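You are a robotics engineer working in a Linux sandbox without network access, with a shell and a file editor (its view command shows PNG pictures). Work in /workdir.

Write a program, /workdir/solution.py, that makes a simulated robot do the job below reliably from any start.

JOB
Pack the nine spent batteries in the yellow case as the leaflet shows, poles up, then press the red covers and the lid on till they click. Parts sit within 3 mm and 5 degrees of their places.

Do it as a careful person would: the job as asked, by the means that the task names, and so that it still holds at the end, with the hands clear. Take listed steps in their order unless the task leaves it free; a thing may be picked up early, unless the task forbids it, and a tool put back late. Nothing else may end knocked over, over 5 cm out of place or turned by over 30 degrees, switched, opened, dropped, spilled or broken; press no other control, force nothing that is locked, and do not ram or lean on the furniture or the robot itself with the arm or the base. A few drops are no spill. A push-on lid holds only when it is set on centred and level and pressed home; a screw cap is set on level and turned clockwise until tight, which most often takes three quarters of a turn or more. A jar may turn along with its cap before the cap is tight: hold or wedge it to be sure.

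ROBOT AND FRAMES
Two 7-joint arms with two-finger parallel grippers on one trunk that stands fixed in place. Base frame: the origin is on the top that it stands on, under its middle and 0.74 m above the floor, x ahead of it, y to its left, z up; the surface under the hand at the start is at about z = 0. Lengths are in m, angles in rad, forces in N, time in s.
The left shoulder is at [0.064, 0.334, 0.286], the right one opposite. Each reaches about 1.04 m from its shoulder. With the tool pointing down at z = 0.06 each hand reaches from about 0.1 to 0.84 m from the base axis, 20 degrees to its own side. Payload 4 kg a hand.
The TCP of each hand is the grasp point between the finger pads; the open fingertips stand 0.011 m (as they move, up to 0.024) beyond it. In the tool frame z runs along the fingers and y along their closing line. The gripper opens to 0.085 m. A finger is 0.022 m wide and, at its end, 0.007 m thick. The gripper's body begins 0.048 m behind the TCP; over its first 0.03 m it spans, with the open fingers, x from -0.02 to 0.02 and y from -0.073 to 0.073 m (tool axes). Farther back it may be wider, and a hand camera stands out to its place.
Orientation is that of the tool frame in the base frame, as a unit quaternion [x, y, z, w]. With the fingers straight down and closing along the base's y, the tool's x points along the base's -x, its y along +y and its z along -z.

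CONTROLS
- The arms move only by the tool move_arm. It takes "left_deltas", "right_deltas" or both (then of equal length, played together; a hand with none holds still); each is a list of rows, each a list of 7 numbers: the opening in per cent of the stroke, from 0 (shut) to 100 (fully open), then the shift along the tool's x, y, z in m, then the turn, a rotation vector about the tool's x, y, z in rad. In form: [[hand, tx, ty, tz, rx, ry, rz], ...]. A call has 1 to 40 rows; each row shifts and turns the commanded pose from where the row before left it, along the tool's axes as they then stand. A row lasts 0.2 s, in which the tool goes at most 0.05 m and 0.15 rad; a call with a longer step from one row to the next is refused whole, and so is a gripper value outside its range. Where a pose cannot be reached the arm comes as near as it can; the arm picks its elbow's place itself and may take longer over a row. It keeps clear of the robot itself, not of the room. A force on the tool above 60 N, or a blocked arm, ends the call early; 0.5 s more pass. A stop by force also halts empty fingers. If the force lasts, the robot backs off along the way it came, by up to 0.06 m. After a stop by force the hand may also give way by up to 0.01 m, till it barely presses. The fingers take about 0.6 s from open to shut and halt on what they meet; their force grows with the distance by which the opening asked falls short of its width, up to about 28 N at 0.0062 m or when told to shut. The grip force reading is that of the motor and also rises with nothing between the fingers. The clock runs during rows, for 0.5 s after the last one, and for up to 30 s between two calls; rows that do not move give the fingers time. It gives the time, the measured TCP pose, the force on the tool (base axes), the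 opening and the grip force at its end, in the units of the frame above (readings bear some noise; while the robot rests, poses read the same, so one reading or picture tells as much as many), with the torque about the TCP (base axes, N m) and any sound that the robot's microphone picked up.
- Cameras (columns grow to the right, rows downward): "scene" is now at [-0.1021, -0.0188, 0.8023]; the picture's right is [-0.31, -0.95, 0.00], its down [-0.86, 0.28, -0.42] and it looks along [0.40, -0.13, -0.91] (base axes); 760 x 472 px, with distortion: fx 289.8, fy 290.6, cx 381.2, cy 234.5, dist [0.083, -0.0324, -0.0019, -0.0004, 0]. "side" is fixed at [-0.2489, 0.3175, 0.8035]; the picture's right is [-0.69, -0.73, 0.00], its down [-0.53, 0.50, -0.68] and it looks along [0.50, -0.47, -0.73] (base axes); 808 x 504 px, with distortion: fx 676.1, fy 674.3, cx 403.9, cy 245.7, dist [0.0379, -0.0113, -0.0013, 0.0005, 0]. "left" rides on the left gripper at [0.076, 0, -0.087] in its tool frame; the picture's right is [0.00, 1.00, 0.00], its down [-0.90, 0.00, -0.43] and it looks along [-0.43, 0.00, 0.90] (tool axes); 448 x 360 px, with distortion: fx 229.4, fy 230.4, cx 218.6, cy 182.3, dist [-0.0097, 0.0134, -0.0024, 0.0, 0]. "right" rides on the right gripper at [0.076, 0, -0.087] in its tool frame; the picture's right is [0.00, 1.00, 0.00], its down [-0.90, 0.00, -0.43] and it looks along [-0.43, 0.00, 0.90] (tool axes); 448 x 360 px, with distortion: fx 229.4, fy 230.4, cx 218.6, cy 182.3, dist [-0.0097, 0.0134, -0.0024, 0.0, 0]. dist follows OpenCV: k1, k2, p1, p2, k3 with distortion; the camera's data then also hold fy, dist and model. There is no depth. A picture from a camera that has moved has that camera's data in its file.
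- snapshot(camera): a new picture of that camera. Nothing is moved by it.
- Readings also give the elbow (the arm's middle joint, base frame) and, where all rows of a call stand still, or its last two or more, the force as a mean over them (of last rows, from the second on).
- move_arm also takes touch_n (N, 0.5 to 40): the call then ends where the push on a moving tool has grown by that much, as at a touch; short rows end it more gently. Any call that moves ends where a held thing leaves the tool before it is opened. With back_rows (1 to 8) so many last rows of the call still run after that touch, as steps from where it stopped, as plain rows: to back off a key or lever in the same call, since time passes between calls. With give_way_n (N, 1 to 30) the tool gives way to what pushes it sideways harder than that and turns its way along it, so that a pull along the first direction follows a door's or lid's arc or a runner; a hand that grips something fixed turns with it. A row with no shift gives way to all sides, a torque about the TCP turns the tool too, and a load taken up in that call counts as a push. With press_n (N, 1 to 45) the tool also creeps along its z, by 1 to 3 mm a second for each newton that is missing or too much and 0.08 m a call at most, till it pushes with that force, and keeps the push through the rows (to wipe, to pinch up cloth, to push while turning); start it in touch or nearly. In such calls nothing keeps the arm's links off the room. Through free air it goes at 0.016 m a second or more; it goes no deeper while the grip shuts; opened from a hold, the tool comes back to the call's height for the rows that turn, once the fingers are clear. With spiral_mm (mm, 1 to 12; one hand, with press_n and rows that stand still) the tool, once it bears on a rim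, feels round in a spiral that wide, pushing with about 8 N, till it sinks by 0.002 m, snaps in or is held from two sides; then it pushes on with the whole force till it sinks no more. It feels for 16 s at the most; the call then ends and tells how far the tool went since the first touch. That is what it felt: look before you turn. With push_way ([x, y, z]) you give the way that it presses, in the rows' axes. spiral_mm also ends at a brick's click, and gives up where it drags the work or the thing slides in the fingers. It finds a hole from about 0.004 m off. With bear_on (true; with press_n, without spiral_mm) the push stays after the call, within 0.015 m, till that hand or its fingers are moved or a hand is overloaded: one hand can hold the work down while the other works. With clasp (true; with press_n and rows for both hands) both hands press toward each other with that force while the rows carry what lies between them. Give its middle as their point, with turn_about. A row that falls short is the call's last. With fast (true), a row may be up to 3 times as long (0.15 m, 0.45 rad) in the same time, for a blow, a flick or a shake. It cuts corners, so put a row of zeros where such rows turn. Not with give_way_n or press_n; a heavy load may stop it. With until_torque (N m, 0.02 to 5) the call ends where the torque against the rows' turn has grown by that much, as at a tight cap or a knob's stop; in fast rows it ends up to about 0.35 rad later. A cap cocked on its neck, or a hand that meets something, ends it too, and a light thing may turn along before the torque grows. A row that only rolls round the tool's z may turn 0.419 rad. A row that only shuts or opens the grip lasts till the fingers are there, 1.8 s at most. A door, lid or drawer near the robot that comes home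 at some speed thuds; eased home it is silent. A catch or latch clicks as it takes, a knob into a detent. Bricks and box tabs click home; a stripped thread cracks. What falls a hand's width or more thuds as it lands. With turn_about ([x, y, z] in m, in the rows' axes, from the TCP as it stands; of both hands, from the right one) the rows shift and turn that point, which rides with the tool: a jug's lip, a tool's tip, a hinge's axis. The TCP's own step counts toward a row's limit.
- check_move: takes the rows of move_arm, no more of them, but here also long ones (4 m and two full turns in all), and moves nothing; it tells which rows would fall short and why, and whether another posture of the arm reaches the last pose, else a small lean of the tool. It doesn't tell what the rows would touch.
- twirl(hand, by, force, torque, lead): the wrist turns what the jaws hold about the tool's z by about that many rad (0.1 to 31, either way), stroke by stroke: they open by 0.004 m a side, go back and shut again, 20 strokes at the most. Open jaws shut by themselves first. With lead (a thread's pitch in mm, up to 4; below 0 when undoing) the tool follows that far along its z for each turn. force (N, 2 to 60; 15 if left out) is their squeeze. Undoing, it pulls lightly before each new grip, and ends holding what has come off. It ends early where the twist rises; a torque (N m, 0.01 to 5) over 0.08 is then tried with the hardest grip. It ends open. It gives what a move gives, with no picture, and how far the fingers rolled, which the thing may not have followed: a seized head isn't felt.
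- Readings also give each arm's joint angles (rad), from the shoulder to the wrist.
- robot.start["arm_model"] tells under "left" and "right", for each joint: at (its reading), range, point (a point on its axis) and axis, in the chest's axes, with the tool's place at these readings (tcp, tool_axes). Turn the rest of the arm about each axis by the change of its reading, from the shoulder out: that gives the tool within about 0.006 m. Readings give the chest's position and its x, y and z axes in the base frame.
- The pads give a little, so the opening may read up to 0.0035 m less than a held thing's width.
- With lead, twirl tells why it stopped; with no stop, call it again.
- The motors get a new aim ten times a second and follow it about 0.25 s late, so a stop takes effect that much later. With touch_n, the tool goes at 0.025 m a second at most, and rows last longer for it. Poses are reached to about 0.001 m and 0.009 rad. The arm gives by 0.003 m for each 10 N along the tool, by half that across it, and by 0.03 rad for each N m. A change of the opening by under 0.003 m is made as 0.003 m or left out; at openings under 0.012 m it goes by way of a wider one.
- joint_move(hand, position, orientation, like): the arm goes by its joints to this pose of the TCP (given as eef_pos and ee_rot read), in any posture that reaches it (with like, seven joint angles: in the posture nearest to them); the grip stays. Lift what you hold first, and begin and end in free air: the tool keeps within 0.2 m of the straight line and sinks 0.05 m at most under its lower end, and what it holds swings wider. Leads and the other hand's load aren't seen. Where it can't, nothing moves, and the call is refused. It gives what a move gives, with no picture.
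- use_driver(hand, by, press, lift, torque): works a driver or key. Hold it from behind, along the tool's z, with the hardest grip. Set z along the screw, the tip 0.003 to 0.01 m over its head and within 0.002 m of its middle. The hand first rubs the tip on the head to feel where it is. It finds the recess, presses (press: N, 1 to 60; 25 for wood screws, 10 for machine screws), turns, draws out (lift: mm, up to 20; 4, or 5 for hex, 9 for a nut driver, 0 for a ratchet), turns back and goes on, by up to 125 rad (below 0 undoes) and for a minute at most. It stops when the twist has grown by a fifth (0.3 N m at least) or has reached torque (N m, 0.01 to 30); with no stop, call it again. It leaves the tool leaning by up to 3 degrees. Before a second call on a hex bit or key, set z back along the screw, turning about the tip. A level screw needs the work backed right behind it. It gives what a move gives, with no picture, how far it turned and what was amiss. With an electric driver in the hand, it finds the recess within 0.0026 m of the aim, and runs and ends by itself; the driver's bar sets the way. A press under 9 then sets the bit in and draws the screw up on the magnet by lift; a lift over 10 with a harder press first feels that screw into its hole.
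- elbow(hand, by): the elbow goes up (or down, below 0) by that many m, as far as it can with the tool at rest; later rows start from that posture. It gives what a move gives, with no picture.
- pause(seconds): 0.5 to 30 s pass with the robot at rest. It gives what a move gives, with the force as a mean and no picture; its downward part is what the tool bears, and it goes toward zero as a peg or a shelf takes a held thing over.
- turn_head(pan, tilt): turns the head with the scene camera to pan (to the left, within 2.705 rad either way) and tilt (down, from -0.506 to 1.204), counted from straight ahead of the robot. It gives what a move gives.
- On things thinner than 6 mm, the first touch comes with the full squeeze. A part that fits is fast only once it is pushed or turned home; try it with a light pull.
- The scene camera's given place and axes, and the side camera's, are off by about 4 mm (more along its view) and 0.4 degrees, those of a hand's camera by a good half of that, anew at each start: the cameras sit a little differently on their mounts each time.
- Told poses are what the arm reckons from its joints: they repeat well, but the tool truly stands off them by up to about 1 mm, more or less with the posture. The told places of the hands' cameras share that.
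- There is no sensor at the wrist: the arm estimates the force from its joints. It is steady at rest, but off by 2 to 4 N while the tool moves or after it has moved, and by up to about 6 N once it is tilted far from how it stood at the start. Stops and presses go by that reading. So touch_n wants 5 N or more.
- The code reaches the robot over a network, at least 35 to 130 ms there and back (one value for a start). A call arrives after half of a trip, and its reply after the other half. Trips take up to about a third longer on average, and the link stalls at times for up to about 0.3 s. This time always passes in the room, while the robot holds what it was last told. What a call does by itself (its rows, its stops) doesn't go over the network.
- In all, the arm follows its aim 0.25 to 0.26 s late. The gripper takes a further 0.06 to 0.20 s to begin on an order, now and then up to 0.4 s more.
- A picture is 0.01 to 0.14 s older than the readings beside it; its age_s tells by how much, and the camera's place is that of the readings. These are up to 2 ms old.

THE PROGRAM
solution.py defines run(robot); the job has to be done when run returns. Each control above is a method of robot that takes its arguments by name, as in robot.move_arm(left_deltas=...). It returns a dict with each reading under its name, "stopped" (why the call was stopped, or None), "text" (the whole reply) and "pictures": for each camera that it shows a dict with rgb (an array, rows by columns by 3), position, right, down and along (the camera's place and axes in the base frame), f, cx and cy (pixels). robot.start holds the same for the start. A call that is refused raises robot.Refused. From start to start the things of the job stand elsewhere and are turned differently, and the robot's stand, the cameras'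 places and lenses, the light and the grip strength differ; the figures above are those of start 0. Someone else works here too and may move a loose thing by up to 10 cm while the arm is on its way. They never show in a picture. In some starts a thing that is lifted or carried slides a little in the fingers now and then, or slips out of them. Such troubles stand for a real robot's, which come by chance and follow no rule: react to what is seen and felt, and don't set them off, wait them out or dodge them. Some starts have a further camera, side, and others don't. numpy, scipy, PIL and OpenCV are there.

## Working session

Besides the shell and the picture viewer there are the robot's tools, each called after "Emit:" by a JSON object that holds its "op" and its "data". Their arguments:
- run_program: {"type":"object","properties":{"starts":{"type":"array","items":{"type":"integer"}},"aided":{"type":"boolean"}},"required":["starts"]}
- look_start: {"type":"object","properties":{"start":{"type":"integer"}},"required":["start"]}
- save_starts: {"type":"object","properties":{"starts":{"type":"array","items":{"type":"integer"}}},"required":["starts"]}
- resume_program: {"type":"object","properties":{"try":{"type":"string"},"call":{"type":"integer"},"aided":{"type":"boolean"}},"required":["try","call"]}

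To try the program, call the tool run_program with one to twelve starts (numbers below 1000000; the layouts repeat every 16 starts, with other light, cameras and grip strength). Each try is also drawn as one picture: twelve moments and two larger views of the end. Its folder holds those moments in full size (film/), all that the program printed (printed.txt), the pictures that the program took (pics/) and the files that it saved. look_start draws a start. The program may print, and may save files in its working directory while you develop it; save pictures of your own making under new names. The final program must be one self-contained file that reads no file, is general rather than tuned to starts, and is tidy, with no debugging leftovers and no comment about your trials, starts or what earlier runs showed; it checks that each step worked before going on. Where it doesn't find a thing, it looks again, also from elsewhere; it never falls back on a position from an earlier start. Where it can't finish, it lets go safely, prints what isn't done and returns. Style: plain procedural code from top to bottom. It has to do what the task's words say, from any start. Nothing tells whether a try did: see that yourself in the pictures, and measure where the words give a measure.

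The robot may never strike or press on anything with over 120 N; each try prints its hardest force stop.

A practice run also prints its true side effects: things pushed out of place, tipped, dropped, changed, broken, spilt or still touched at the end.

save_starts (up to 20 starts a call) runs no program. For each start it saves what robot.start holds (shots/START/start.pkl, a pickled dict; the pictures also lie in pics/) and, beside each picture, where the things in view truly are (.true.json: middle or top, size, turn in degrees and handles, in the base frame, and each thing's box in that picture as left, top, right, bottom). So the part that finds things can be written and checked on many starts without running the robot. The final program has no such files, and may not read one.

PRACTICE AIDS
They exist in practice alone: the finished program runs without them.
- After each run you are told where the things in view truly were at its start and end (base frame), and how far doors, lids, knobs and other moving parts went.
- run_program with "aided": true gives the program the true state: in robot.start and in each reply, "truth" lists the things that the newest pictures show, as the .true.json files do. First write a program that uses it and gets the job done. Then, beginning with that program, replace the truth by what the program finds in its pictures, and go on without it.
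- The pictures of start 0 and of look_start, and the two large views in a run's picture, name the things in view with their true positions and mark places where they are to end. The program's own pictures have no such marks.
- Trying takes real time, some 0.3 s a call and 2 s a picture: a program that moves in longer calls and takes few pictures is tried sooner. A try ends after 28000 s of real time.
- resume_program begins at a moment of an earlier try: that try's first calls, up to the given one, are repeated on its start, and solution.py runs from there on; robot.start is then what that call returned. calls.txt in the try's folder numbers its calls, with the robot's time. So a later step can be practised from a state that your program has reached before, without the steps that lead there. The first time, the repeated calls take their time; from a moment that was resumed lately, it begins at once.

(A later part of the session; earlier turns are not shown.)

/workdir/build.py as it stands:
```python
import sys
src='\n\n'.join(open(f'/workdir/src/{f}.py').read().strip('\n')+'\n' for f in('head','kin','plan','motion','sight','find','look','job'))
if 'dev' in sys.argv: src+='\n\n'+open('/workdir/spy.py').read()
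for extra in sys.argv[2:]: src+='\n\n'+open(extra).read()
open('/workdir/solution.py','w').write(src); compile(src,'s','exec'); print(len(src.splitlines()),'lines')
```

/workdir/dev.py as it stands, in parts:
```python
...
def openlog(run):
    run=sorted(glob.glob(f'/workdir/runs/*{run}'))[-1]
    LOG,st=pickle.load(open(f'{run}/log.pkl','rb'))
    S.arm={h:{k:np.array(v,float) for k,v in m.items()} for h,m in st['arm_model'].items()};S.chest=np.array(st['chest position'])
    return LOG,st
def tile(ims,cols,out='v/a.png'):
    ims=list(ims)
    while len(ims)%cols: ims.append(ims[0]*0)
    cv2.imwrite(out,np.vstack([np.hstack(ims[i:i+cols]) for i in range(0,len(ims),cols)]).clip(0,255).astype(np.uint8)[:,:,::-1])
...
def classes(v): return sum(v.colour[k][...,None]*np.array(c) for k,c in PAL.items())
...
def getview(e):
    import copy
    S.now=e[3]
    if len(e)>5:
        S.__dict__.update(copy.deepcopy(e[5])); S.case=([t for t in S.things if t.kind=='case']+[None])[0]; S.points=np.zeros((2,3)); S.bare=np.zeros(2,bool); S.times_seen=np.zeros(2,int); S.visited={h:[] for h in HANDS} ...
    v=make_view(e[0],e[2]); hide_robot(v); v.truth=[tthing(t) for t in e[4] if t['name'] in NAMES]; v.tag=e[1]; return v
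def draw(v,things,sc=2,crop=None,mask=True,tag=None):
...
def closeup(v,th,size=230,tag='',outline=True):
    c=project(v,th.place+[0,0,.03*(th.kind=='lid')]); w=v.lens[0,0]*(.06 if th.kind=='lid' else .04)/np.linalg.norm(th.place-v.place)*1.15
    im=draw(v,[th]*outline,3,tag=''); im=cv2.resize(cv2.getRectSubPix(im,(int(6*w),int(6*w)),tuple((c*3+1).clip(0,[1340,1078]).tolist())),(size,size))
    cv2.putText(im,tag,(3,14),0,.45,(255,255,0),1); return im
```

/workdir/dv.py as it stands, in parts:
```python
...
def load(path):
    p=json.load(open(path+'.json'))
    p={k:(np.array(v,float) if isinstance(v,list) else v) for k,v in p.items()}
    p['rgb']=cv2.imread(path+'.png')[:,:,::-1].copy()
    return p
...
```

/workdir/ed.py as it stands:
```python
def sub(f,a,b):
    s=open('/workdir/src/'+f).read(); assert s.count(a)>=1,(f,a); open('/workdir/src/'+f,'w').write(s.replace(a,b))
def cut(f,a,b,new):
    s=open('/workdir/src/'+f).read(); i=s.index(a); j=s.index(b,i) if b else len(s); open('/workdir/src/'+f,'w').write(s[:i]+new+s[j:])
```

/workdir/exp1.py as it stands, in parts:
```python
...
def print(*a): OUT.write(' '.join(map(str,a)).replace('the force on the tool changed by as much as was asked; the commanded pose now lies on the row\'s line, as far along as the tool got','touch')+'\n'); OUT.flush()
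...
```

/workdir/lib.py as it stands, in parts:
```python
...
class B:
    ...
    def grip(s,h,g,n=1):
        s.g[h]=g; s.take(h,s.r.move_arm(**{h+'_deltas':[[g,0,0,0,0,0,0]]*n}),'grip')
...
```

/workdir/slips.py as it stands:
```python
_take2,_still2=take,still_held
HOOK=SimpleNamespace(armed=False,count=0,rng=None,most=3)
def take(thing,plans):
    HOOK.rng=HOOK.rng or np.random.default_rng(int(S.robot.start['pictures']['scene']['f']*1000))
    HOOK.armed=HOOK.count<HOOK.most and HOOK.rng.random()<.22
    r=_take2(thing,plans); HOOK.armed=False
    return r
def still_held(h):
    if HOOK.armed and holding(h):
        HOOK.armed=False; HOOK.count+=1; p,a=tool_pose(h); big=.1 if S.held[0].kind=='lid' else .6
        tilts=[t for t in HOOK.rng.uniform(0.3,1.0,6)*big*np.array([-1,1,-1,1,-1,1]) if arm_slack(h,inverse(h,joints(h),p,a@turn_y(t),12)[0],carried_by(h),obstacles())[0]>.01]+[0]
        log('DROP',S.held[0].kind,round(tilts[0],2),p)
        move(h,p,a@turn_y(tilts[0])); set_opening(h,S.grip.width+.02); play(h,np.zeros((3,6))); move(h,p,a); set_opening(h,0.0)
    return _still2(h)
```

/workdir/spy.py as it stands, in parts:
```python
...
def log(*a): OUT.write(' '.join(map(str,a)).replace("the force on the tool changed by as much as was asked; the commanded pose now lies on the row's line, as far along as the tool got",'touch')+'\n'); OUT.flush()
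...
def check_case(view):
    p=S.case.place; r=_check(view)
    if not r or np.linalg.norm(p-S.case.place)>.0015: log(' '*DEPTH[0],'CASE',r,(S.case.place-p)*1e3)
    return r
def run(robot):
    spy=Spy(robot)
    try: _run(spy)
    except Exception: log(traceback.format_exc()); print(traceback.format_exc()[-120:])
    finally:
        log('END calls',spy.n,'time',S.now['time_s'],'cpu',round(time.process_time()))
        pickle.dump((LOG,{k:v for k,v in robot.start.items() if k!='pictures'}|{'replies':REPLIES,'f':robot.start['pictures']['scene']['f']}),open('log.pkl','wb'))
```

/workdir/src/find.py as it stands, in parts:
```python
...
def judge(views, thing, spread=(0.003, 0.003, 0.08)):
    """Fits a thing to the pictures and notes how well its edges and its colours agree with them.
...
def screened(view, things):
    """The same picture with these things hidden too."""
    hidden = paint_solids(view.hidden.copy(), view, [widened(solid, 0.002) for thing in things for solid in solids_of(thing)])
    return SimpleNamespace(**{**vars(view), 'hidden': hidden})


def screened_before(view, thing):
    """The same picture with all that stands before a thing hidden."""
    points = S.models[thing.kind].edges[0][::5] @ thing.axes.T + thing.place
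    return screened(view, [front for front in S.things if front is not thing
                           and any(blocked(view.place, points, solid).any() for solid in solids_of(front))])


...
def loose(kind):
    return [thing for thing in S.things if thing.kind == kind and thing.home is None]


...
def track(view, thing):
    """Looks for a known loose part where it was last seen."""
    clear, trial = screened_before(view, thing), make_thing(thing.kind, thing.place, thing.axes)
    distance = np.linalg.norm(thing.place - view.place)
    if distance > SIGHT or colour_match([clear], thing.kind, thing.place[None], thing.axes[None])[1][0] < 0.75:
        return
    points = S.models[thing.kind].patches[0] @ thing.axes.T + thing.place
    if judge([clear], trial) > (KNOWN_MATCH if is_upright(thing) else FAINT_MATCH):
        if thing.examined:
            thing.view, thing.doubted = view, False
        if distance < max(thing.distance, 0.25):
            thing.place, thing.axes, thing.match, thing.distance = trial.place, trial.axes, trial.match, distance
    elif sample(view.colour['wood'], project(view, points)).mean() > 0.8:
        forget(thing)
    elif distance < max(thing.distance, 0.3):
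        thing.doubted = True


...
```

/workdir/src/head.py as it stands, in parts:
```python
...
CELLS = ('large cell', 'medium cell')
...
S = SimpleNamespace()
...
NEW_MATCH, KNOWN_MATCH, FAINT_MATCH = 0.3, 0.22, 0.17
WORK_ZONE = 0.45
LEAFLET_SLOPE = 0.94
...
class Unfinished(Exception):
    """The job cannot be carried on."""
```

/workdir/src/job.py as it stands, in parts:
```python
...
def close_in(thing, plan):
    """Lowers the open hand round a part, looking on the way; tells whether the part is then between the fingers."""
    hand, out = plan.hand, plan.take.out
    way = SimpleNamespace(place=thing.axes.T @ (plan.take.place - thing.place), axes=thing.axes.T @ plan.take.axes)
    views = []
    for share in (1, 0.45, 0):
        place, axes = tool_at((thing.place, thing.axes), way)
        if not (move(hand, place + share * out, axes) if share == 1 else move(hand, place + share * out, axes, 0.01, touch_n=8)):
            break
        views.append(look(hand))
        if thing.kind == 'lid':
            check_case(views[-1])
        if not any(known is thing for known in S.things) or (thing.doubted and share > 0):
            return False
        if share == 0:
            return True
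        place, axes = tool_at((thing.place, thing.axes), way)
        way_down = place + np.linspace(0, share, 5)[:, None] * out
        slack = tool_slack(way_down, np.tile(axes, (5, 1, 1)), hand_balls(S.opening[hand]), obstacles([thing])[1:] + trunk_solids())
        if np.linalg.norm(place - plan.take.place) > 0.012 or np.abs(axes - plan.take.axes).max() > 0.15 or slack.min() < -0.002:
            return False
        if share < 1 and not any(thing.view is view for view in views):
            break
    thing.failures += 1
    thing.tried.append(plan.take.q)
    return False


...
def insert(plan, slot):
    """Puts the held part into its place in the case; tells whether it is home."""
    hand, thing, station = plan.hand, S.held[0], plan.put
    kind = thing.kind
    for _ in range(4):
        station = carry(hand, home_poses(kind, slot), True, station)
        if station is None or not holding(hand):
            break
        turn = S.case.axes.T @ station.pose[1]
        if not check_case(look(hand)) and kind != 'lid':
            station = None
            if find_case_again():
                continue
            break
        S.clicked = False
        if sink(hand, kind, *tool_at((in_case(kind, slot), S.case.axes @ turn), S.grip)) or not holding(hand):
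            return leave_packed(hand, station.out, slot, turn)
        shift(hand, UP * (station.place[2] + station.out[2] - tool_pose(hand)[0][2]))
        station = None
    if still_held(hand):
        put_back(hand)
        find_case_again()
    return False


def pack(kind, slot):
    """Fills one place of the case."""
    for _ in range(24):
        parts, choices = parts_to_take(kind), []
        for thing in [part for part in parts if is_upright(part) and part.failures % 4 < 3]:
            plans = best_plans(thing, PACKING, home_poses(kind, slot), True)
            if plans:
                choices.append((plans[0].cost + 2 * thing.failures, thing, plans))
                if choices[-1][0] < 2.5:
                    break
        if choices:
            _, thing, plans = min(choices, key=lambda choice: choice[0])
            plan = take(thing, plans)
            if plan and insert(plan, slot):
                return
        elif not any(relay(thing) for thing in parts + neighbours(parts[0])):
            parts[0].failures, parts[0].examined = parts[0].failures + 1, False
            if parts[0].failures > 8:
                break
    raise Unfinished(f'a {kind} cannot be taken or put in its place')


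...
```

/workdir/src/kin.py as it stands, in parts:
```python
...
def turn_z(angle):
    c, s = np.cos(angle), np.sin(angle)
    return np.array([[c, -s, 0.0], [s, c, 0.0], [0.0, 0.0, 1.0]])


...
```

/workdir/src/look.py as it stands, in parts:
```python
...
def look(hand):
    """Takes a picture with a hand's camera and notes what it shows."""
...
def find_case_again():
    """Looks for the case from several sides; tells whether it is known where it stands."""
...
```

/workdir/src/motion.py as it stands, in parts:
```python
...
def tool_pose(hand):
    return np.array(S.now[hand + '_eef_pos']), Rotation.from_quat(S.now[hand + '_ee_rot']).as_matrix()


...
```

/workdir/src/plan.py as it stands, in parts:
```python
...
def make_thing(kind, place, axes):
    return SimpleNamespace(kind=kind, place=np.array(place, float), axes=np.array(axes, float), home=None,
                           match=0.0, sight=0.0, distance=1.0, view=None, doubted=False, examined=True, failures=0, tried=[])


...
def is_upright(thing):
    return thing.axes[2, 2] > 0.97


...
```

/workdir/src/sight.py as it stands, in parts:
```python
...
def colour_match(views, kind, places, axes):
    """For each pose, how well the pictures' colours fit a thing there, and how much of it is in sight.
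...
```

```bash
cd /workdir && cat > t23.py <<'EOF'
exec(open('dev.py').read())
ims=[]
LOG,_=openlog(sys.argv[1])
for pic in map(int,sys.argv[2:]):
    v=getview(LOG[pic]); p=tool_pose(LOG[pic][0])[0]
    t=min([t for t in S.things if t.kind!='case'],key=lambda t:np.linalg.norm((t.place-p)[:2])); c=screened_before(v,t); tr=make_thing(t.kind,t.place,t.axes)
    m=judge([c],tr); col=colour_match([c],t.kind,tr.place[None],tr.axes[None])
    print(pic,t.kind,round(m,2),col,round(tr.distance,2))
    ims.append(closeup(v,tr,260,str(pic)))
    vv=SimpleNamespace(**vars(v)); vv.rgb=classes(v); ims.append(closeup(vv,tr,260,str(pic),False))
tile(ims,4)
EOF
python3 t23.py 020_start12 58 62 191 246
```

```text
58 large cell 0.21 (array([0.682]), array([1.])) 0.21
62 large cell 0.21 (array([0.683]), array([1.])) 0.21
191 large cell 0.21 (array([0.671]), array([1.])) 0.21
246 large cell 0.2 (array([0.677]), array([1.])) 0.21
```

View /workdir/v/a.png

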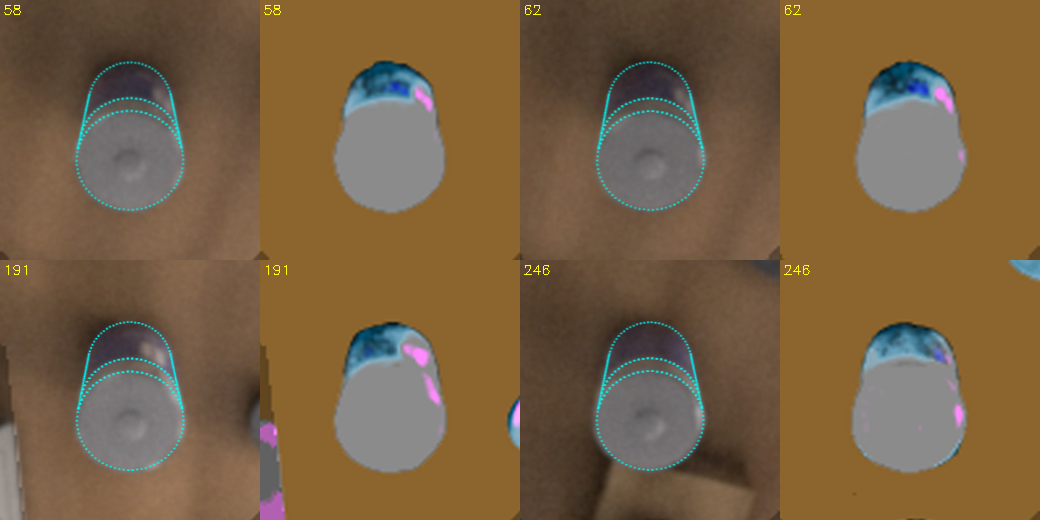

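```bash
cd /workdir && cat > t24.py <<'EOF'
exec(open('dev.py').read())
from multiprocessing import Pool
def one(run):
    LOG,_=openlog(run); rng=np.random.default_rng(0); R=[]; last=-9
    for i,e in enumerate(LOG):
        if not e[1].endswith('close_in'): continue
        v=getview(e); p,a=tool_pose(e[0])
        if p[2]<.06: continue
        c=[t for t in S.things if t.kind!='case' and t.home is None]
        if not c: continue
        t=min(c,key=lambda t:np.linalg.norm(np.cross(t.place-p,a[:,2])))
        tt=[x for x in v.truth if x.kind==t.kind and np.linalg.norm(x.place-t.place)<.005]
        if not tt: continue
        c=screened_before(v,t); tr=make_thing(t.kind,t.place,t.axes)
        if colour_match([c],t.kind,t.place[None],t.axes[None])[1][0]<.75: continue
        R.append((t.kind,is_upright(t),1,judge([c],tr),run,i)); ref=tr
        for k in range(4):
            ang=rng.uniform(0,6.3); d=rng.uniform(.005,.02); w=make_thing(t.kind,t.place+d*np.array([np.cos(ang),np.sin(ang),0]),turn_z(rng.normal()*.25)@t.axes)
            m=judge([c],w); e_=np.linalg.norm(w.place-ref.place); r_=0 if t.kind in CELLS and is_upright(t) else np.abs(w.axes-ref.axes).max()
            if e_>.004 or r_>.25: R.append((t.kind,is_upright(t),0,m,run,i))
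    return R
runs=[d[5:] for d in sorted(glob.glob('runs/020_*')+glob.glob('runs/014_*')+glob.glob('runs/019_*'))]
R=sum(Pool(2).map(one,runs),[])
for k in sorted({r[:2] for r in R}):
    for g in(1,0):
        m=np.array([r[3] for r in R if r[:3]==(*k,g)])
        if len(m): print(k,g,len(m),np.percentile(m,[0,2,10,50] if g else [50,80,95,100]).round(2))
EOF
python3 t24.py
```

```text
('block', np.False_) 1 22 [0.25 0.28 0.31 0.37]
('block', np.False_) 0 73 [0.05 0.18 0.29 0.34]
('block', np.True_) 1 155 [0.28 0.31 0.41 0.53]
('block', np.True_) 0 498 [0.04 0.11 0.16 0.35]
('cover', np.True_) 1 152 [0.49 0.53 0.59 0.69]
('cover', np.True_) 0 439 [0.08 0.17 0.26 0.49]
('large cell', np.False_) 1 54 [0.33 0.4  0.42 0.52]
('large cell', np.False_) 0 163 [0.06 0.13 0.2  0.3 ]
('large cell', np.True_) 1 175 [0.2  0.21 0.23 0.33]
('large cell', np.True_) 0 496 [0.04 0.09 0.13 0.2 ]
('lid', np.True_) 1 39 [0.17 0.22 0.28 0.55]
('lid', np.True_) 0 139 [0.08 0.28 0.42 0.53]
('medium cell', np.False_) 1 10 [0.49 0.5  0.51 0.66]
('medium cell', np.False_) 0 31 [0.02 0.09 0.1  0.12]
('medium cell', np.True_) 1 71 [0.23 0.23 0.25 0.33]
('medium cell', np.True_) 0 206 [0.02 0.04 0.1  0.18]
```

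```bash
cd /workdir && cat >> t24.py <<'EOF'
L=sorted([r for r in R if r[0]=='lid' and r[2]==1],key=lambda r:r[3])[:6]; print(L)
ims=[]
for r in L:
    LOG,_=openlog(r[4]); v=getview(LOG[r[5]]); t=loose('lid')[0]; tr=make_thing('lid',t.place,t.axes); judge([screened_before(v,t)],tr)
    tt=[x for x in v.truth if x.kind=='lid'][0]; print((tr.place-tt.place)*1e3,(t.place-tt.place)*1e3,colour_match([v],'lid',tr.place[None],tr.axes[None]))
    ims.append(draw(v,[tr],1,tag=f'{r[3]:.2f}',mask=False)[::1,::1])
tile(ims,3)
EOF
python3 t24.py | tail -7
```

```text
[('lid', np.True_, 1, np.float64(0.1744079643647389), '019_start4', 126), ('lid', np.True_, 1, np.float64(0.2320712926943647), '020_start8', 145), ('lid', np.True_, 1, np.float64(0.2446501347903067), '014_start5', 93), ('lid', np.True_, 1, np.float64(0.27614582334641535), '014_start7', 101), ('lid', np.True_, 1, np.float64(0.28349876145713143), '020_start11', 164), ('lid', np.True_, 1, np.float64(0.28444310833304104), '020_start12', 323)]
[-0.849 -0.836  0.   ] [-0.2   -0.827  0.   ] (array([0.496]), array([1.]))
[-0.363 -0.918  0.   ] [ 0.539 -0.608  0.   ] (array([0.638]), array([1.]))
[-0.642 -1.092  0.   ] [ 0.295 -0.348  0.   ] (array([0.665]), array([1.]))
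[-1.459  0.002  0.   ] [-1.45   0.346  0.   ] (array([0.704]), array([1.]))
[-0.375 -0.488  0.   ] [ 0.212 -0.457  0.   ] (array([0.744]), array([1.]))
[-1.383  2.874  0.   ] [-0.711  0.718  0.   ] (array([0.839]), array([1.]))
```

View /workdir/v/a.png

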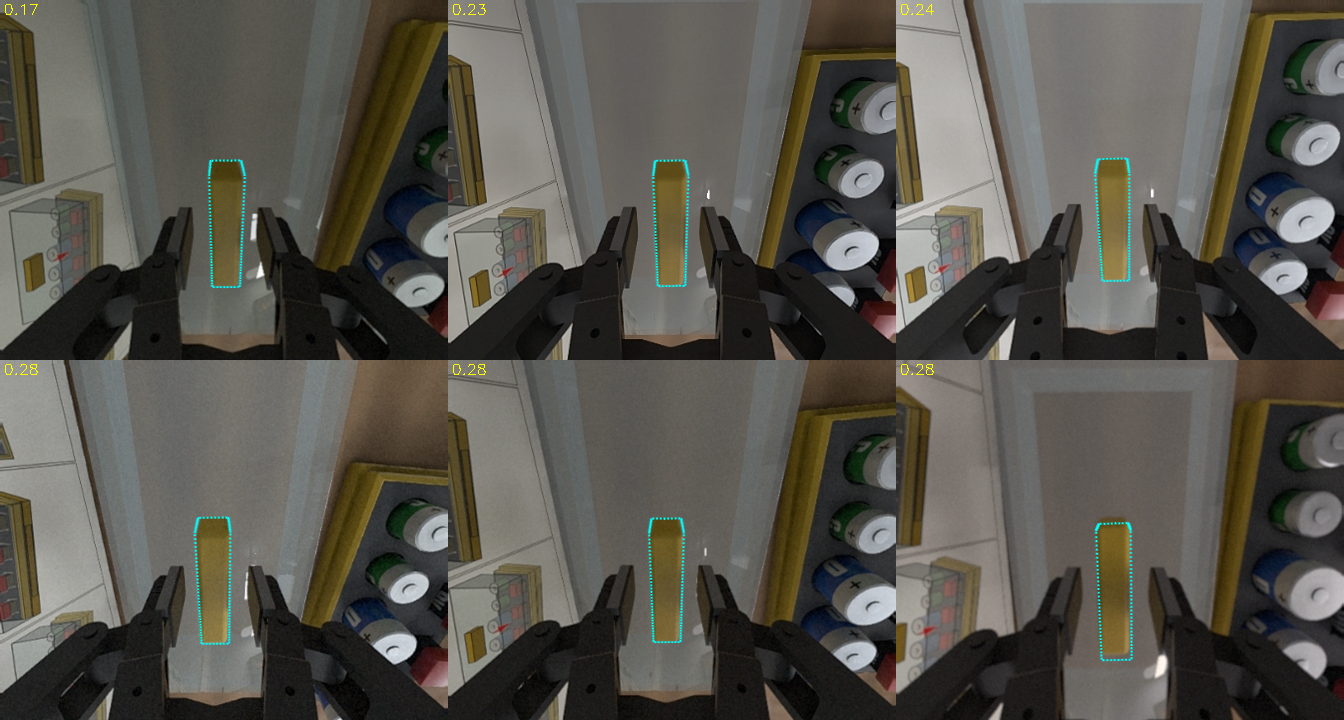

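```bash
cd /workdir && cat > e11.py <<'EOF'
from ed import *
sub('head.py','WORK_ZONE =',"""# The match that shows a part to be still where it was seen before.
SAME_MATCH = {'large cell': 0.14, 'medium cell': 0.14, 'block': 0.2, 'cover': 0.22, 'lid': 0.18}
WORK_ZONE =""")
sub('find.py','(KNOWN_MATCH if is_upright(thing) else FAINT_MATCH)','(SAME_MATCH[thing.kind] if is_upright(thing) else FAINT_MATCH)')
EOF
python3 e11.py && python3 build.py dev slips.py && cat > replay.py <<'EOF'
# replay.py run call : reruns solution.py on logged replies up to a call; then STOP is raised and S holds the state
import pickle,glob,sys,os
def replay(run,call,src='/workdir/solution.py'):
    d=sorted(glob.glob(f'/workdir/runs/*{run}'))[-1]; LOG,st=pickle.load(open(d+'/log.pkl','rb')); R=st['replies']
    class Stop(BaseException): pass
    class Robot:
        class Refused(Exception): pass
        start=dict(st,pictures={'scene':{'f':st['f']}}); n=0
        def __getattr__(s,name):
            def f(**k):
                if s.n>=call or R[s.n][0]!=name:
                    import inspect; G['FRAMES']={x.function:dict(x.frame.f_locals) for x in inspect.stack()}; print('stop at',s.n,name,R[s.n][0]); raise Stop
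                s.n+=1
                if R[s.n-1][1] is None: raise Robot.Refused('x')
                return R[s.n-1][1]
            return f
    os.makedirs('/tmp/rp',exist_ok=True); os.chdir('/tmp/rp'); G={}
    exec(compile(open(src).read().replace("pickle.dump((LOG","(lambda *a:0)((LOG"),'sol','exec'),G)
    try: G['run'](Robot())
    except Stop: pass
    os.chdir('/workdir'); return G
EOF
```

```text
1807 lines
```

Emit:
{"op": "run_program", "data": {"starts": [15], "aided": true}}

```text
start 15: the program ran to its end; ended at 1090 s after 620 calls; force stops 0; side effects: none; picture: runs/025_start15/film.png
truly, at the start (base frame, m): battery case middle [0.288, -0.255, 0.017], turned -90.0 degrees; large round battery middle [0.464, -0.124, 0.031], turned 108.0 degrees; large round battery middle [0.335, 0.01, 0.031], turned -172.0 degrees; large round battery middle [0.322, -0.052, 0.031], turned 5.0 degrees; medium round battery middle [0.112, -0.153, 0.025], turned -128.0 degrees; medium round battery middle [0.154, -0.069, 0.025], turned 19.0 degrees; block battery middle [0.086, -0.232, 0.024], turned 158.0 degrees; block battery middle [0.318, -0.506, 0.024], turned -19.0 degrees; block battery middle [0.341, -0.453, 0.024], turned -145.0 degrees; pole cover middle [0.15, -0.368, 0.007], turned 103.0 degrees; pole cover middle [0.43, -0.546, 0.007], turned 120.0 degrees; pole cover middle [0.479, -0.488, 0.007], turned -126.0 degrees; pole cover middle [0.262, -0.446, 0.007], turned 36.0 degrees; battery case lid middle [0.442, -0.312, 0.043], turned -88.0 degrees; battery leaflet middle [0.623, -0.247, 0.133], turned -91.0 degrees; drag weight middle [0.418, 0.09, 0.006], turned -90.0 degrees
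truly, at the end (base frame, m): battery case middle [0.288, -0.255, 0.017], turned -90.0 degrees; large round battery middle [0.314, -0.261, 0.039], turned -64.0 degrees; large round battery middle [0.315, -0.167, 0.039], turned 157.0 degrees; large round battery middle [0.315, -0.214, 0.039], turned 4.0 degrees; medium round battery middle [0.315, -0.345, 0.033], turned -144.0 degrees; medium round battery middle [0.314, -0.305, 0.033], turned 78.0 degrees; block battery middle [0.253, -0.283, 0.032], turned 89.0 degrees; block battery middle [0.254, -0.171, 0.032], turned 89.0 degrees; block battery middle [0.254, -0.339, 0.032], turned 90.0 degrees; block battery middle [0.254, -0.227, 0.032], turned -90.0 degrees; pole cover middle [0.254, -0.339, 0.053], turned -90.0 degrees; pole cover middle [0.253, -0.283, 0.053], turned 89.0 degrees; pole cover middle [0.254, -0.171, 0.053], turned -91.0 degrees; pole cover middle [0.254, -0.227, 0.053], turned 90.0 degrees; battery case lid middle [0.288, -0.255, 0.059], turned -90.0 degrees
```

```bash
cd /workdir && ls runs/025_start15; cat > ev.sh <<'EOF'
#!/bin/bash
# events of one run
grep -n -v -E "held err|look_at \[|SHIFT|parts_to_take|leave_packed|sink |insert plan|take -> None|: touch|hand\): touch|overview|^pack|  search|set_down| snap| click" runs/$1/out.txt | sed -n '/DROP\|left the tool\|False\|relay/,$p' | sed "s/  */ /g; s/stopped in row . (.* hand)//; s/\.\([] ]\)/\1/g; s/large cell/D/g; s/medium cell/C/g" | awk '/ take /{t=$0; next} /close_in .*lean [012]/{next} {print}' | cut -c1-140
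EOF
chmod +x ev.sh; ./ev.sh 025_start15
```

```text
calls.txt
film
film.png
log.pkl
out.txt
pics
printed.txt
solution.py
38:DROP D -0.23 [ 0.465 -0.124 0.148]
39: # 83 move_arm r [ 465.3 -124.5 148.8] F [-1.6, -1.8, 1.6] w 0.0532 thud
40: find_dropped D [ 0.465 -0.124 0.148] # 88 cpu 7
42: pic27 NEW D[ 382 -114 16]up0 m0.56 d0.23 err[-0.1 -0.6 0.5] tilt90
45: examine pic32 D[ 381 -113 16]up0 m0.39 -> D[ 382 -115 16]up0 m0.48 err[-0.3 0.4 0.5] tilt90
67: relay D[ 381 -117 16]up0 # 145 cpu 10
70:DROP D -0.49 [ 0.382 -0.115 0.12 ]
71: # 157 move_arm r [ 381.8 -114.2 120.2] F [-2.0, -1.4, 0.1] w 0.0528 thud
72: find_dropped D [ 0.382 -0.115 0.12 ] # 162 cpu 12
74: pic46 NEW D[ 405 -167 16]up0 m0.69 d0.27 ? err[-0.5 0 0.5] tilt90
77: examine pic51 D[ 403 -168 16]up0 m0.40 -> D[ 405 -166 16]up0 m0.46 err[-0.6 -0.6 0.5] tilt90
80: relay D[ 405 -166 16]up0 # 180 cpu 13
86: examine pic57 D[400 -21 16]up-0 m0.69 -> D[402 -24 16]up0 m0.46 err[-0 -0.2 0.5] tilt90
87: relay D[402 -24 16]up0 # 206 cpu 15
89: close_in D[402 -24 16]up0 plan(left lean 39 cost 5.9) # 211 cpu 15
93: examine pic63 D[250 -51 30]up1 m0.66 -> D[252 -50 30]up1 m0.44 err[-0.5 -0.1 0.5] tilt0
96:DROP D -0.21 [ 0.252 -0.05 0.15 ]
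97: # 248 move_arm l [252.1 -49.6 149.6] F [0.9, -2.9, 1.8] w 0.0532 thud
98: find_dropped D [ 0.253 -0.05 0.15 ] # 253 cpu 17
100: pic67 NEW D[296 -8 16]up0 m0.48 d0.22 err[-1.1 1 0.5] tilt90
103: examine pic72 D[295 -7 16]up0 m0.50 -> D[295 -6 16]up0 m0.43 err[-0.3 -0.2 0.5] tilt90
106: relay D[295 -6 16]up0 # 271 cpu 19
108: close_in D[295 -6 16]up0 plan(left lean 39 cost 5.9) # 274 cpu 19
112: examine pic78 D[230 49 30]up1 m0.64 -> D[233 48 30]up1 m0.38 err[0.1 0.5 0.5] tilt0
169: relay block[ 131 -429 24]up1 # 421 cpu 28
171: close_in block[ 131 -429 24]up1 plan(right lean 39 cost 6.0) # 426 cpu 29
175: examine pic114 block[320 -51 23]up1 m0.65 -> block[322 -51 24]up1 m0.49 err[-1.1 -0.1 0 ] tilt0 yaw2
191: # 491 move_arm SPIRAL r [ 253.7 -171.8 74.1] F [-1.5, 0.3, 2.7] w 0.022 : it sank and bears again, or is held from two sides; the comma
203: # 513 move_arm SPIRAL r [ 258.2 -228.3 75.9] F [-0.8, 0.8, 0.9] w 0.0311 : it sank and bears again, or is held from two sides; the comm
215: # 536 move_arm SPIRAL r [ 260 -281.2 76.2] F [0.4, -2.7, 0.0] w 0.0311 : it sank and bears again, or is held from two sides; the comman
221: relay cover[ 148 -373 6]up1 # 542 cpu 35
223: close_in cover[ 148 -373 6]up1 plan(right lean 33 cost 5.1) # 544 cpu 37
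228: examine pic140 cover[260 9 6]up1 m0.70 -> cover[260 10 6]up1 m0.65 err[-0.2 0 0.5] tilt0 yaw1
236: press_home cover[ 254 -339 53]up1 # 591 cpu 40
242: CASE True [-1.052 3.359 0 ]
245: CASE False [0 0 0]
250:finish # 618 cpu 40
251:END calls 620 time 1090.1 cpu 40
```

```bash
cd /workdir && sed -n '184,251p' runs/025_start15/out.txt | grep -v "look_at \[" | sed "s/  */ /g; s/stopped in row . (.* hand)//; s/\.\([] ]\)/\1/g" | cut -c1-150
```

```text
 take cover[ 482 -491 6]up1 [156] # 472 cpu 33
 close_in cover[ 482 -491 6]up1 plan(right lean 0 cost 2.6) # 477 cpu 33
 pic120 SHIFT cover[ 479 -489 6]up1 [-2.58 1.559 0 ] err[-0.7 0.6 0.5] tilt0 yaw1
 insert plan(right lean 0 cost 2.6) 0 # 485 cpu 33
 pic123 held err[ 0.4 -0 0.4] tilt0 yaw-0 case err[-1.5 0.5 0.5] tilt0 yaw1
 sink right cover [ 0.257 -0.171 0.073] # 488 cpu 33
 # 490 move_arm r [ 256.6 -170.9 79.6] F [-0.4, -0.7, 2.7] w 0.022 : touch 
 # 491 move_arm SPIRAL r [ 253.7 -171.8 74.1] F [-1.5, 0.3, 2.7] w 0.022 : it sank and bears again, or is held from two sides; the commanded pose is n
 # 492 move_arm r [ 253.9 -171.6 74.1] F [-2.3, -1.0, 3.6] w 0.022 : touch 
 leave_packed right [0 0 0.048] 0 # 492 cpu 33
 # 493 move_arm r [ 254 -171.2 73 ] F [-1.6, -1.6, 3.0] w 0.022 : touch snap
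pack cover 1 # 497 cpu 33
 parts_to_take cover # 497 cpu 33
 take cover[ 262 -445 6]up1 [102] # 497 cpu 34
 close_in cover[ 262 -445 6]up1 plan(right lean 12 cost 3.7) # 499 cpu 34
 insert plan(right lean 12 cost 3.7) 1 # 507 cpu 34
 pic128 held err[0.5 0.2 0.7] tilt0 yaw-0 case err[-1.5 0.5 0.5] tilt0 yaw1
 sink right cover [ 0.26 -0.227 0.075] # 510 cpu 34
 # 512 move_arm r [ 259.5 -225.8 79.9] F [0.3, -1.7, 2.0] w 0.0311 : touch 
 # 513 move_arm SPIRAL r [ 258.2 -228.3 75.9] F [-0.8, 0.8, 0.9] w 0.0311 : it sank and bears again, or is held from two sides; the commanded pose is 
 # 514 move_arm r [ 258.2 -227.8 75.6] F [-1.4, 0.3, 1.8] w 0.0311 : touch 
 leave_packed right [0 0 0.048] 1 # 514 cpu 34
 # 515 move_arm r [ 257.8 -227.5 74.6] F [-0.8, -0.4, 2.7] w 0.0311 : touch snap
pack cover 2 # 519 cpu 34
 parts_to_take cover # 519 cpu 34
 take cover[ 429 -546 6]up1 [74] # 519 cpu 35
 close_in cover[ 429 -546 6]up1 plan(right lean 24 cost 4.3) # 522 cpu 35
 insert plan(right lean 24 cost 4.3) 2 # 530 cpu 35
 pic133 held err[-2.3 -0.6 -0 ] tilt0 yaw1 case err[-0.9 0.1 0.5] tilt0 yaw1
 sink right cover [ 0.259 -0.283 0.075] # 533 cpu 35
 # 535 move_arm r [ 259.6 -283.2 80.4] F [-1.2, -0.1, 0.7] w 0.0311 : touch 
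 # 536 move_arm SPIRAL r [ 260 -281.2 76.2] F [0.4, -2.7, 0.0] w 0.0311 : it sank and bears again, or is held from two sides; the commanded pose is no
 # 537 move_arm r [ 260.1 -281.9 75.8] F [-0.4, -1.0, 2.6] w 0.0311 : touch 
 leave_packed right [0 0 0.048] 2 # 537 cpu 35
 # 538 move_arm r [ 261.1 -282.4 74.7] F [-0.7, -1.1, 2.8] w 0.0311 : touch snap
pack cover 3 # 542 cpu 35
 parts_to_take cover # 542 cpu 35
 relay cover[ 148 -373 6]up1 # 542 cpu 35
 take cover[ 148 -373 6]up1 [564] # 542 cpu 37
 close_in cover[ 148 -373 6]up1 plan(right lean 33 cost 5.1) # 544 cpu 37
 pic135 SHIFT cover[ 150 -368 6]up1 [1.897 4.96 0 ] err[-0.7 -0.1 0.5] tilt0 yaw1
 set_down right ns # 552 cpu 38
 # 556 move_arm r [249.7 22.3 28.5] F [0.6, -0.4, 1.6] w 0.0311 : touch 
 parts_to_take cover # 559 cpu 38
 examine pic140 cover[260 9 6]up1 m0.70 -> cover[260 10 6]up1 m0.65 err[-0.2 0 0.5] tilt0 yaw1
 take cover[260 10 6]up1 [267] # 568 cpu 39
 close_in cover[260 10 6]up1 plan(left lean 0 cost 2.9) # 573 cpu 39
 insert plan(left lean 0 cost 2.9) 3 # 581 cpu 40
 pic144 held err[-0.8 0.1 0.4] tilt1 yaw0 case err[-0.9 0.1 0.5] tilt0 yaw1
 sink left cover [ 0.256 -0.339 0.073] # 584 cpu 40
 # 586 move_arm l [ 256.2 -339.6 76.5] F [1.7, -1.3, 1.7] w 0.0311 : touch 
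 leave_packed left [0 0 0.048] 3 # 586 cpu 40
 press_home cover[ 254 -339 53]up1 # 591 cpu 40
 # 595 move_arm l [ 255.1 -333.5 83.6] F [-3.3, 10.6, 26.6] w 0.0 snap
pack lid 0 # 596 cpu 40
 parts_to_take lid # 596 cpu 40
 take lid[ 443 -315 42]up1 [48] # 596 cpu 40
 close_in lid[ 443 -315 42]up1 plan(right lean 0 cost 1.3) # 600 cpu 40
 CASE True [-1.052 3.359 0 ]
 insert plan(right lean 0 cost 1.3) 0 # 608 cpu 40
 pic149 held err[-0.5 -1.1 0.3] tilt0 yaw-0 case err[-0.4 -3.1 0.5] tilt0 yaw1
 CASE False [0 0 0]
 sink right lid [ 0.288 -0.252 0.108] # 611 cpu 40
 # 613 move_arm r [ 288.2 -253 111 ] F [2.7, -5.2, 1.4] w 0.0161 : touch 
 leave_packed right [0 0 0.079] 0 # 613 cpu 40
 # 614 move_arm r [ 287.7 -253.9 108.7] F [2.1, -6.0, 0.7] w 0.0161 : touch snap
finish # 618 cpu 40
END calls 620 time 1090.1 cpu 40
```

```bash
cd /workdir && cat > t25.py <<'EOF'
exec(open('dev.py').read())
from multiprocessing import Pool
def one(run):
    LOG,_=openlog(run); R=[]; rng=np.random.default_rng(1)
    for i,e in enumerate(LOG):
        if not e[1].endswith(('insert','close_in')): continue
        v=getview(e); lid=e[1].endswith('close_in')
        if lid and sum(t.home is not None for t in S.things)<13: continue
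        for t in S.held:
            p,a=tool_pose(e[0]); t.axes=a@S.grip.axes.T; t.place=p-t.axes@S.grip.place; v=screened(v,[t])
        tt=[x for x in v.truth if x.kind=='case']
        if not tt: continue
        c=[screened(v,[t for t in S.things if t is not S.case])]
        for off in (0,.004):
            ang=rng.uniform(0,6.3); P=S.case.place+off*np.array([np.cos(ang),np.sin(ang),0])
            old=make_thing('case',P,S.case.axes); new=make_thing('case',P,S.case.axes)
            mo=judge(c,old,(1e-5,1e-5,1e-5)); mn=judge(c,new,(.002,.002,.015))
            R.append((run,i,'lid' if lid else S.held[0].kind[:3]+'h',off,mo,mn,new.sight,np.linalg.norm(new.place-old.place)*1e3,np.linalg.norm((old.place-tt[0].place)[:2])*1e3,np.linalg.norm((new.place-tt[0].place)[:2])*1e3))
    return R
runs=[d[5:] for d in sorted(glob.glob('runs/020_*')+glob.glob('runs/014_*')+glob.glob('runs/019_*')+glob.glob('runs/025_*'))]
R=sum(Pool(2).map(one,runs),[]); pickle.dump(R,open('v/t25.pkl','wb'))
for k in('larh','medh','bloh','covh','lid','lidh'):
  for off in(0,.004):
    A=np.array([r[4:] for r in R if r[2]==k and r[3]==off]); ok=A[:,1]>.3
    print(k,off,len(A),ok.sum(),'sight',np.percentile(A[:,2],[0,50]).round(2),*(('jump',np.percentile(A[ok,3],[50,90,100]).round(1),'err',np.percentile(A[ok,5],[50,90,100]).round(1),'gain',np.percentile(A[ok,1]/(A[ok,0]+.01),[0,10,50,90,100]).round(2)) if ok.any() else ()))
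for r in R:
    if r[3]==0 and r[5]>.3 and r[7]>1.6: print(r[:3],np.round(r[4:],2))
EOF
python3 t25.py
```

```text
larh 0 56 56 sight [0.23 0.59] jump [0.6 1.6 2.6] err [1.2 2.3 3.4] gain [0.97 0.99 1.03 1.29 1.82]
larh 0.004 56 56 sight [0.23 0.59] jump [4.1 4.7 5.7] err [1.2 2.3 3.4] gain [1.9  2.53 3.38 4.4  5.73]
medh 0 36 36 sight [0.21 0.48] jump [0.6 1.9 4.8] err [0.9 1.5 1.9] gain [0.98 0.99 1.03 1.56 2.57]
medh 0.004 36 36 sight [0.21 0.48] jump [4.1 4.8 7. ] err [0.9 1.5 1.9] gain [1.82 2.38 3.3  4.75 6.11]
bloh 0 74 74 sight [0.04 0.32] jump [0.8 2.3 3.5] err [1.  1.8 2.8] gain [0.86 0.98 1.07 1.57 2.9 ]
bloh 0.004 74 74 sight [0.04 0.32] jump [4.1 5.2 6.2] err [1.  1.8 3.3] gain [1.02 1.67 2.92 5.8  7.89]
covh 0 65 65 sight [0.05 0.13] jump [0.8 1.6 2.7] err [1.  1.8 2.8] gain [0.97 0.99 1.07 2.02 5.16]
covh 0.004 65 64 sight [0.05 0.13] jump [4.1 4.7 5.7] err [1.1 1.8 5.8] gain [ 1.04  1.53  2.88  7.52 20.06]
lid 0 39 39 sight [0.01 0.08] jump [1.3 3.1 4.2] err [2.  3.4 3.8] gain [ 0.86  0.99  1.3   4.2  17.88]
lid 0.004 39 36 sight [0.01 0.09] jump [4.2 5.5 6.6] err [1.9 3.4 3.8] gain [ 1.05  1.86  4.26 16.89 29.67]
lidh 0 14 0 sight [0. 0.]
lidh 0.004 14 0 sight [0. 0.]
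('014_start0', 33, 'larh') [0.56 0.7  0.83 2.17 0.98 2.63]
('014_start0', 56, 'medh') [0.25 0.66 0.49 3.13 2.81 0.35]
('014_start0', 66, 'bloh') [0.4  0.6  0.47 2.6  0.3  2.3 ]
('014_start0', 71, 'bloh') [0.52 0.7  0.22 2.31 2.3  0.01]
('014_start0', 86, 'covh') [0.14 0.75 0.12 2.21 0.43 1.78]
('014_start12', 49, 'bloh') [0.35 0.64 0.39 2.54 1.58 1.04]
('014_start13', 52, 'medh') [0.26 0.46 0.54 4.76 5.03 0.61]
('014_start3', 44, 'medh') [0.46 0.61 0.43 1.68 2.1  0.51]
('014_start3', 108, 'lid') [0.36 0.76 0.14 2.45 0.9  1.68]
('014_start6', 96, 'covh') [0.63 0.68 0.07 1.66 1.09 1.24]
('014_start6', 98, 'lid') [0.43 0.7  0.12 2.11 0.82 1.98]
('014_start7', 99, 'lid') [0.3  0.66 0.1  2.23 1.39 3.62]
('014_start9', 62, 'bloh') [0.56 0.66 0.17 2.28 0.6  2.27]
('014_start9', 67, 'covh') [0.54 0.8  0.21 2.5  2.27 0.68]
('014_start9', 89, 'lid') [0.51 0.48 0.03 1.74 1.83 2.14]
('019_start13', 167, 'lid') [0.4  0.76 0.13 2.08 0.16 1.98]
('019_start4', 64, 'medh') [0.35 0.46 0.25 1.69 0.69 1.1 ]
('019_start4', 92, 'covh') [0.19 0.73 0.13 2.03 0.54 1.93]
('019_start4', 124, 'lid') [0.2  0.65 0.1  3.24 0.9  2.7 ]
('019_start4', 125, 'lid') [0.1  0.64 0.07 3.54 0.9  2.97]
('019_start4', 126, 'lid') [0.02 0.48 0.07 3.05 0.9  2.22]
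('020_start0', 33, 'larh') [0.56 0.68 0.82 2.01 1.06 2.66]
('020_start0', 48, 'medh') [0.27 0.66 0.51 2.46 1.79 0.67]
('020_start0', 67, 'bloh') [0.31 0.63 0.47 3.15 0.78 2.46]
('020_start0', 72, 'bloh') [0.51 0.76 0.23 2.31 2.46 0.15]
('020_start0', 170, 'lid') [0.34 0.7  0.1  1.91 1.47 0.71]
('020_start0', 172, 'lid') [0.08 0.56 0.06 2.83 1.47 2.55]
('020_start11', 162, 'lid') [0.24 0.73 0.09 3.03 1.34 1.68]
('020_start11', 163, 'lid') [0.21 0.61 0.07 2.89 1.34 1.55]
('020_start11', 164, 'lid') [0.11 0.47 0.03 3.05 1.34 1.7 ]
('020_start12', 56, 'larh') [0.37 0.57 0.6  1.83 1.42 2.89]
('020_start12', 272, 'bloh') [0.32 0.65 0.39 2.79 1.62 1.18]
('020_start12', 293, 'bloh') [0.23 0.69 0.12 1.94 0.8  2.14]
('020_start12', 298, 'covh') [0.71 0.73 0.18 1.91 0.8  1.12]
('020_start12', 321, 'lid') [0.11 0.69 0.14 4.21 0.84 3.55]
('020_start14', 121, 'lid') [0.31 0.74 0.16 1.74 0.47 1.64]
('020_start15', 58, 'larh') [0.43 0.59 0.81 1.62 0.54 1.14]
('020_start8', 51, 'larh') [0.34 0.64 0.79 2.6  0.89 3.43]
('020_start8', 71, 'larh') [0.4  0.72 0.35 1.61 2.47 1.74]
('020_start8', 98, 'medh') [0.29 0.58 0.34 2.04 1.21 0.83]
('020_start8', 103, 'bloh') [0.26 0.67 0.51 3.52 0.83 2.84]
('020_start8', 108, 'bloh') [0.45 0.73 0.37 2.55 2.84 0.57]
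('020_start8', 123, 'covh') [0.19 0.67 0.06 2.72 0.51 2.79]
('025_start15', 36, 'larh') [0.3  0.47 0.23 1.74 0.58 1.23]
('025_start15', 123, 'covh') [0.47 0.71 0.07 1.6  1.61 1.01]
('025_start15', 133, 'covh') [0.35 0.74 0.09 1.61 0.9  2.43]
('025_start15', 146, 'lid') [0.31 0.64 0.19 3.52 1.47 3.1 ]
```

```bash
cd /workdir && cat > e12.py <<'EOF'
from ed import *
sub('job.py','''        if thing.kind == 'lid':
            check_case(views[-1])
''','')
sub('job.py','''    for _ in range(24):
        parts, choices''','''    for _ in range(24):
        if kind == 'lid' and not find_case_again():
            raise Unfinished('the case is no longer in sight')
        parts, choices''')
sub('job.py','''        if not check_case(look(hand)) and kind != 'lid':''','''        if kind != 'lid' and not check_case(look(hand)):''')
EOF
python3 e12.py && python3 build.py dev slips.py
```

```text
1807 lines
```

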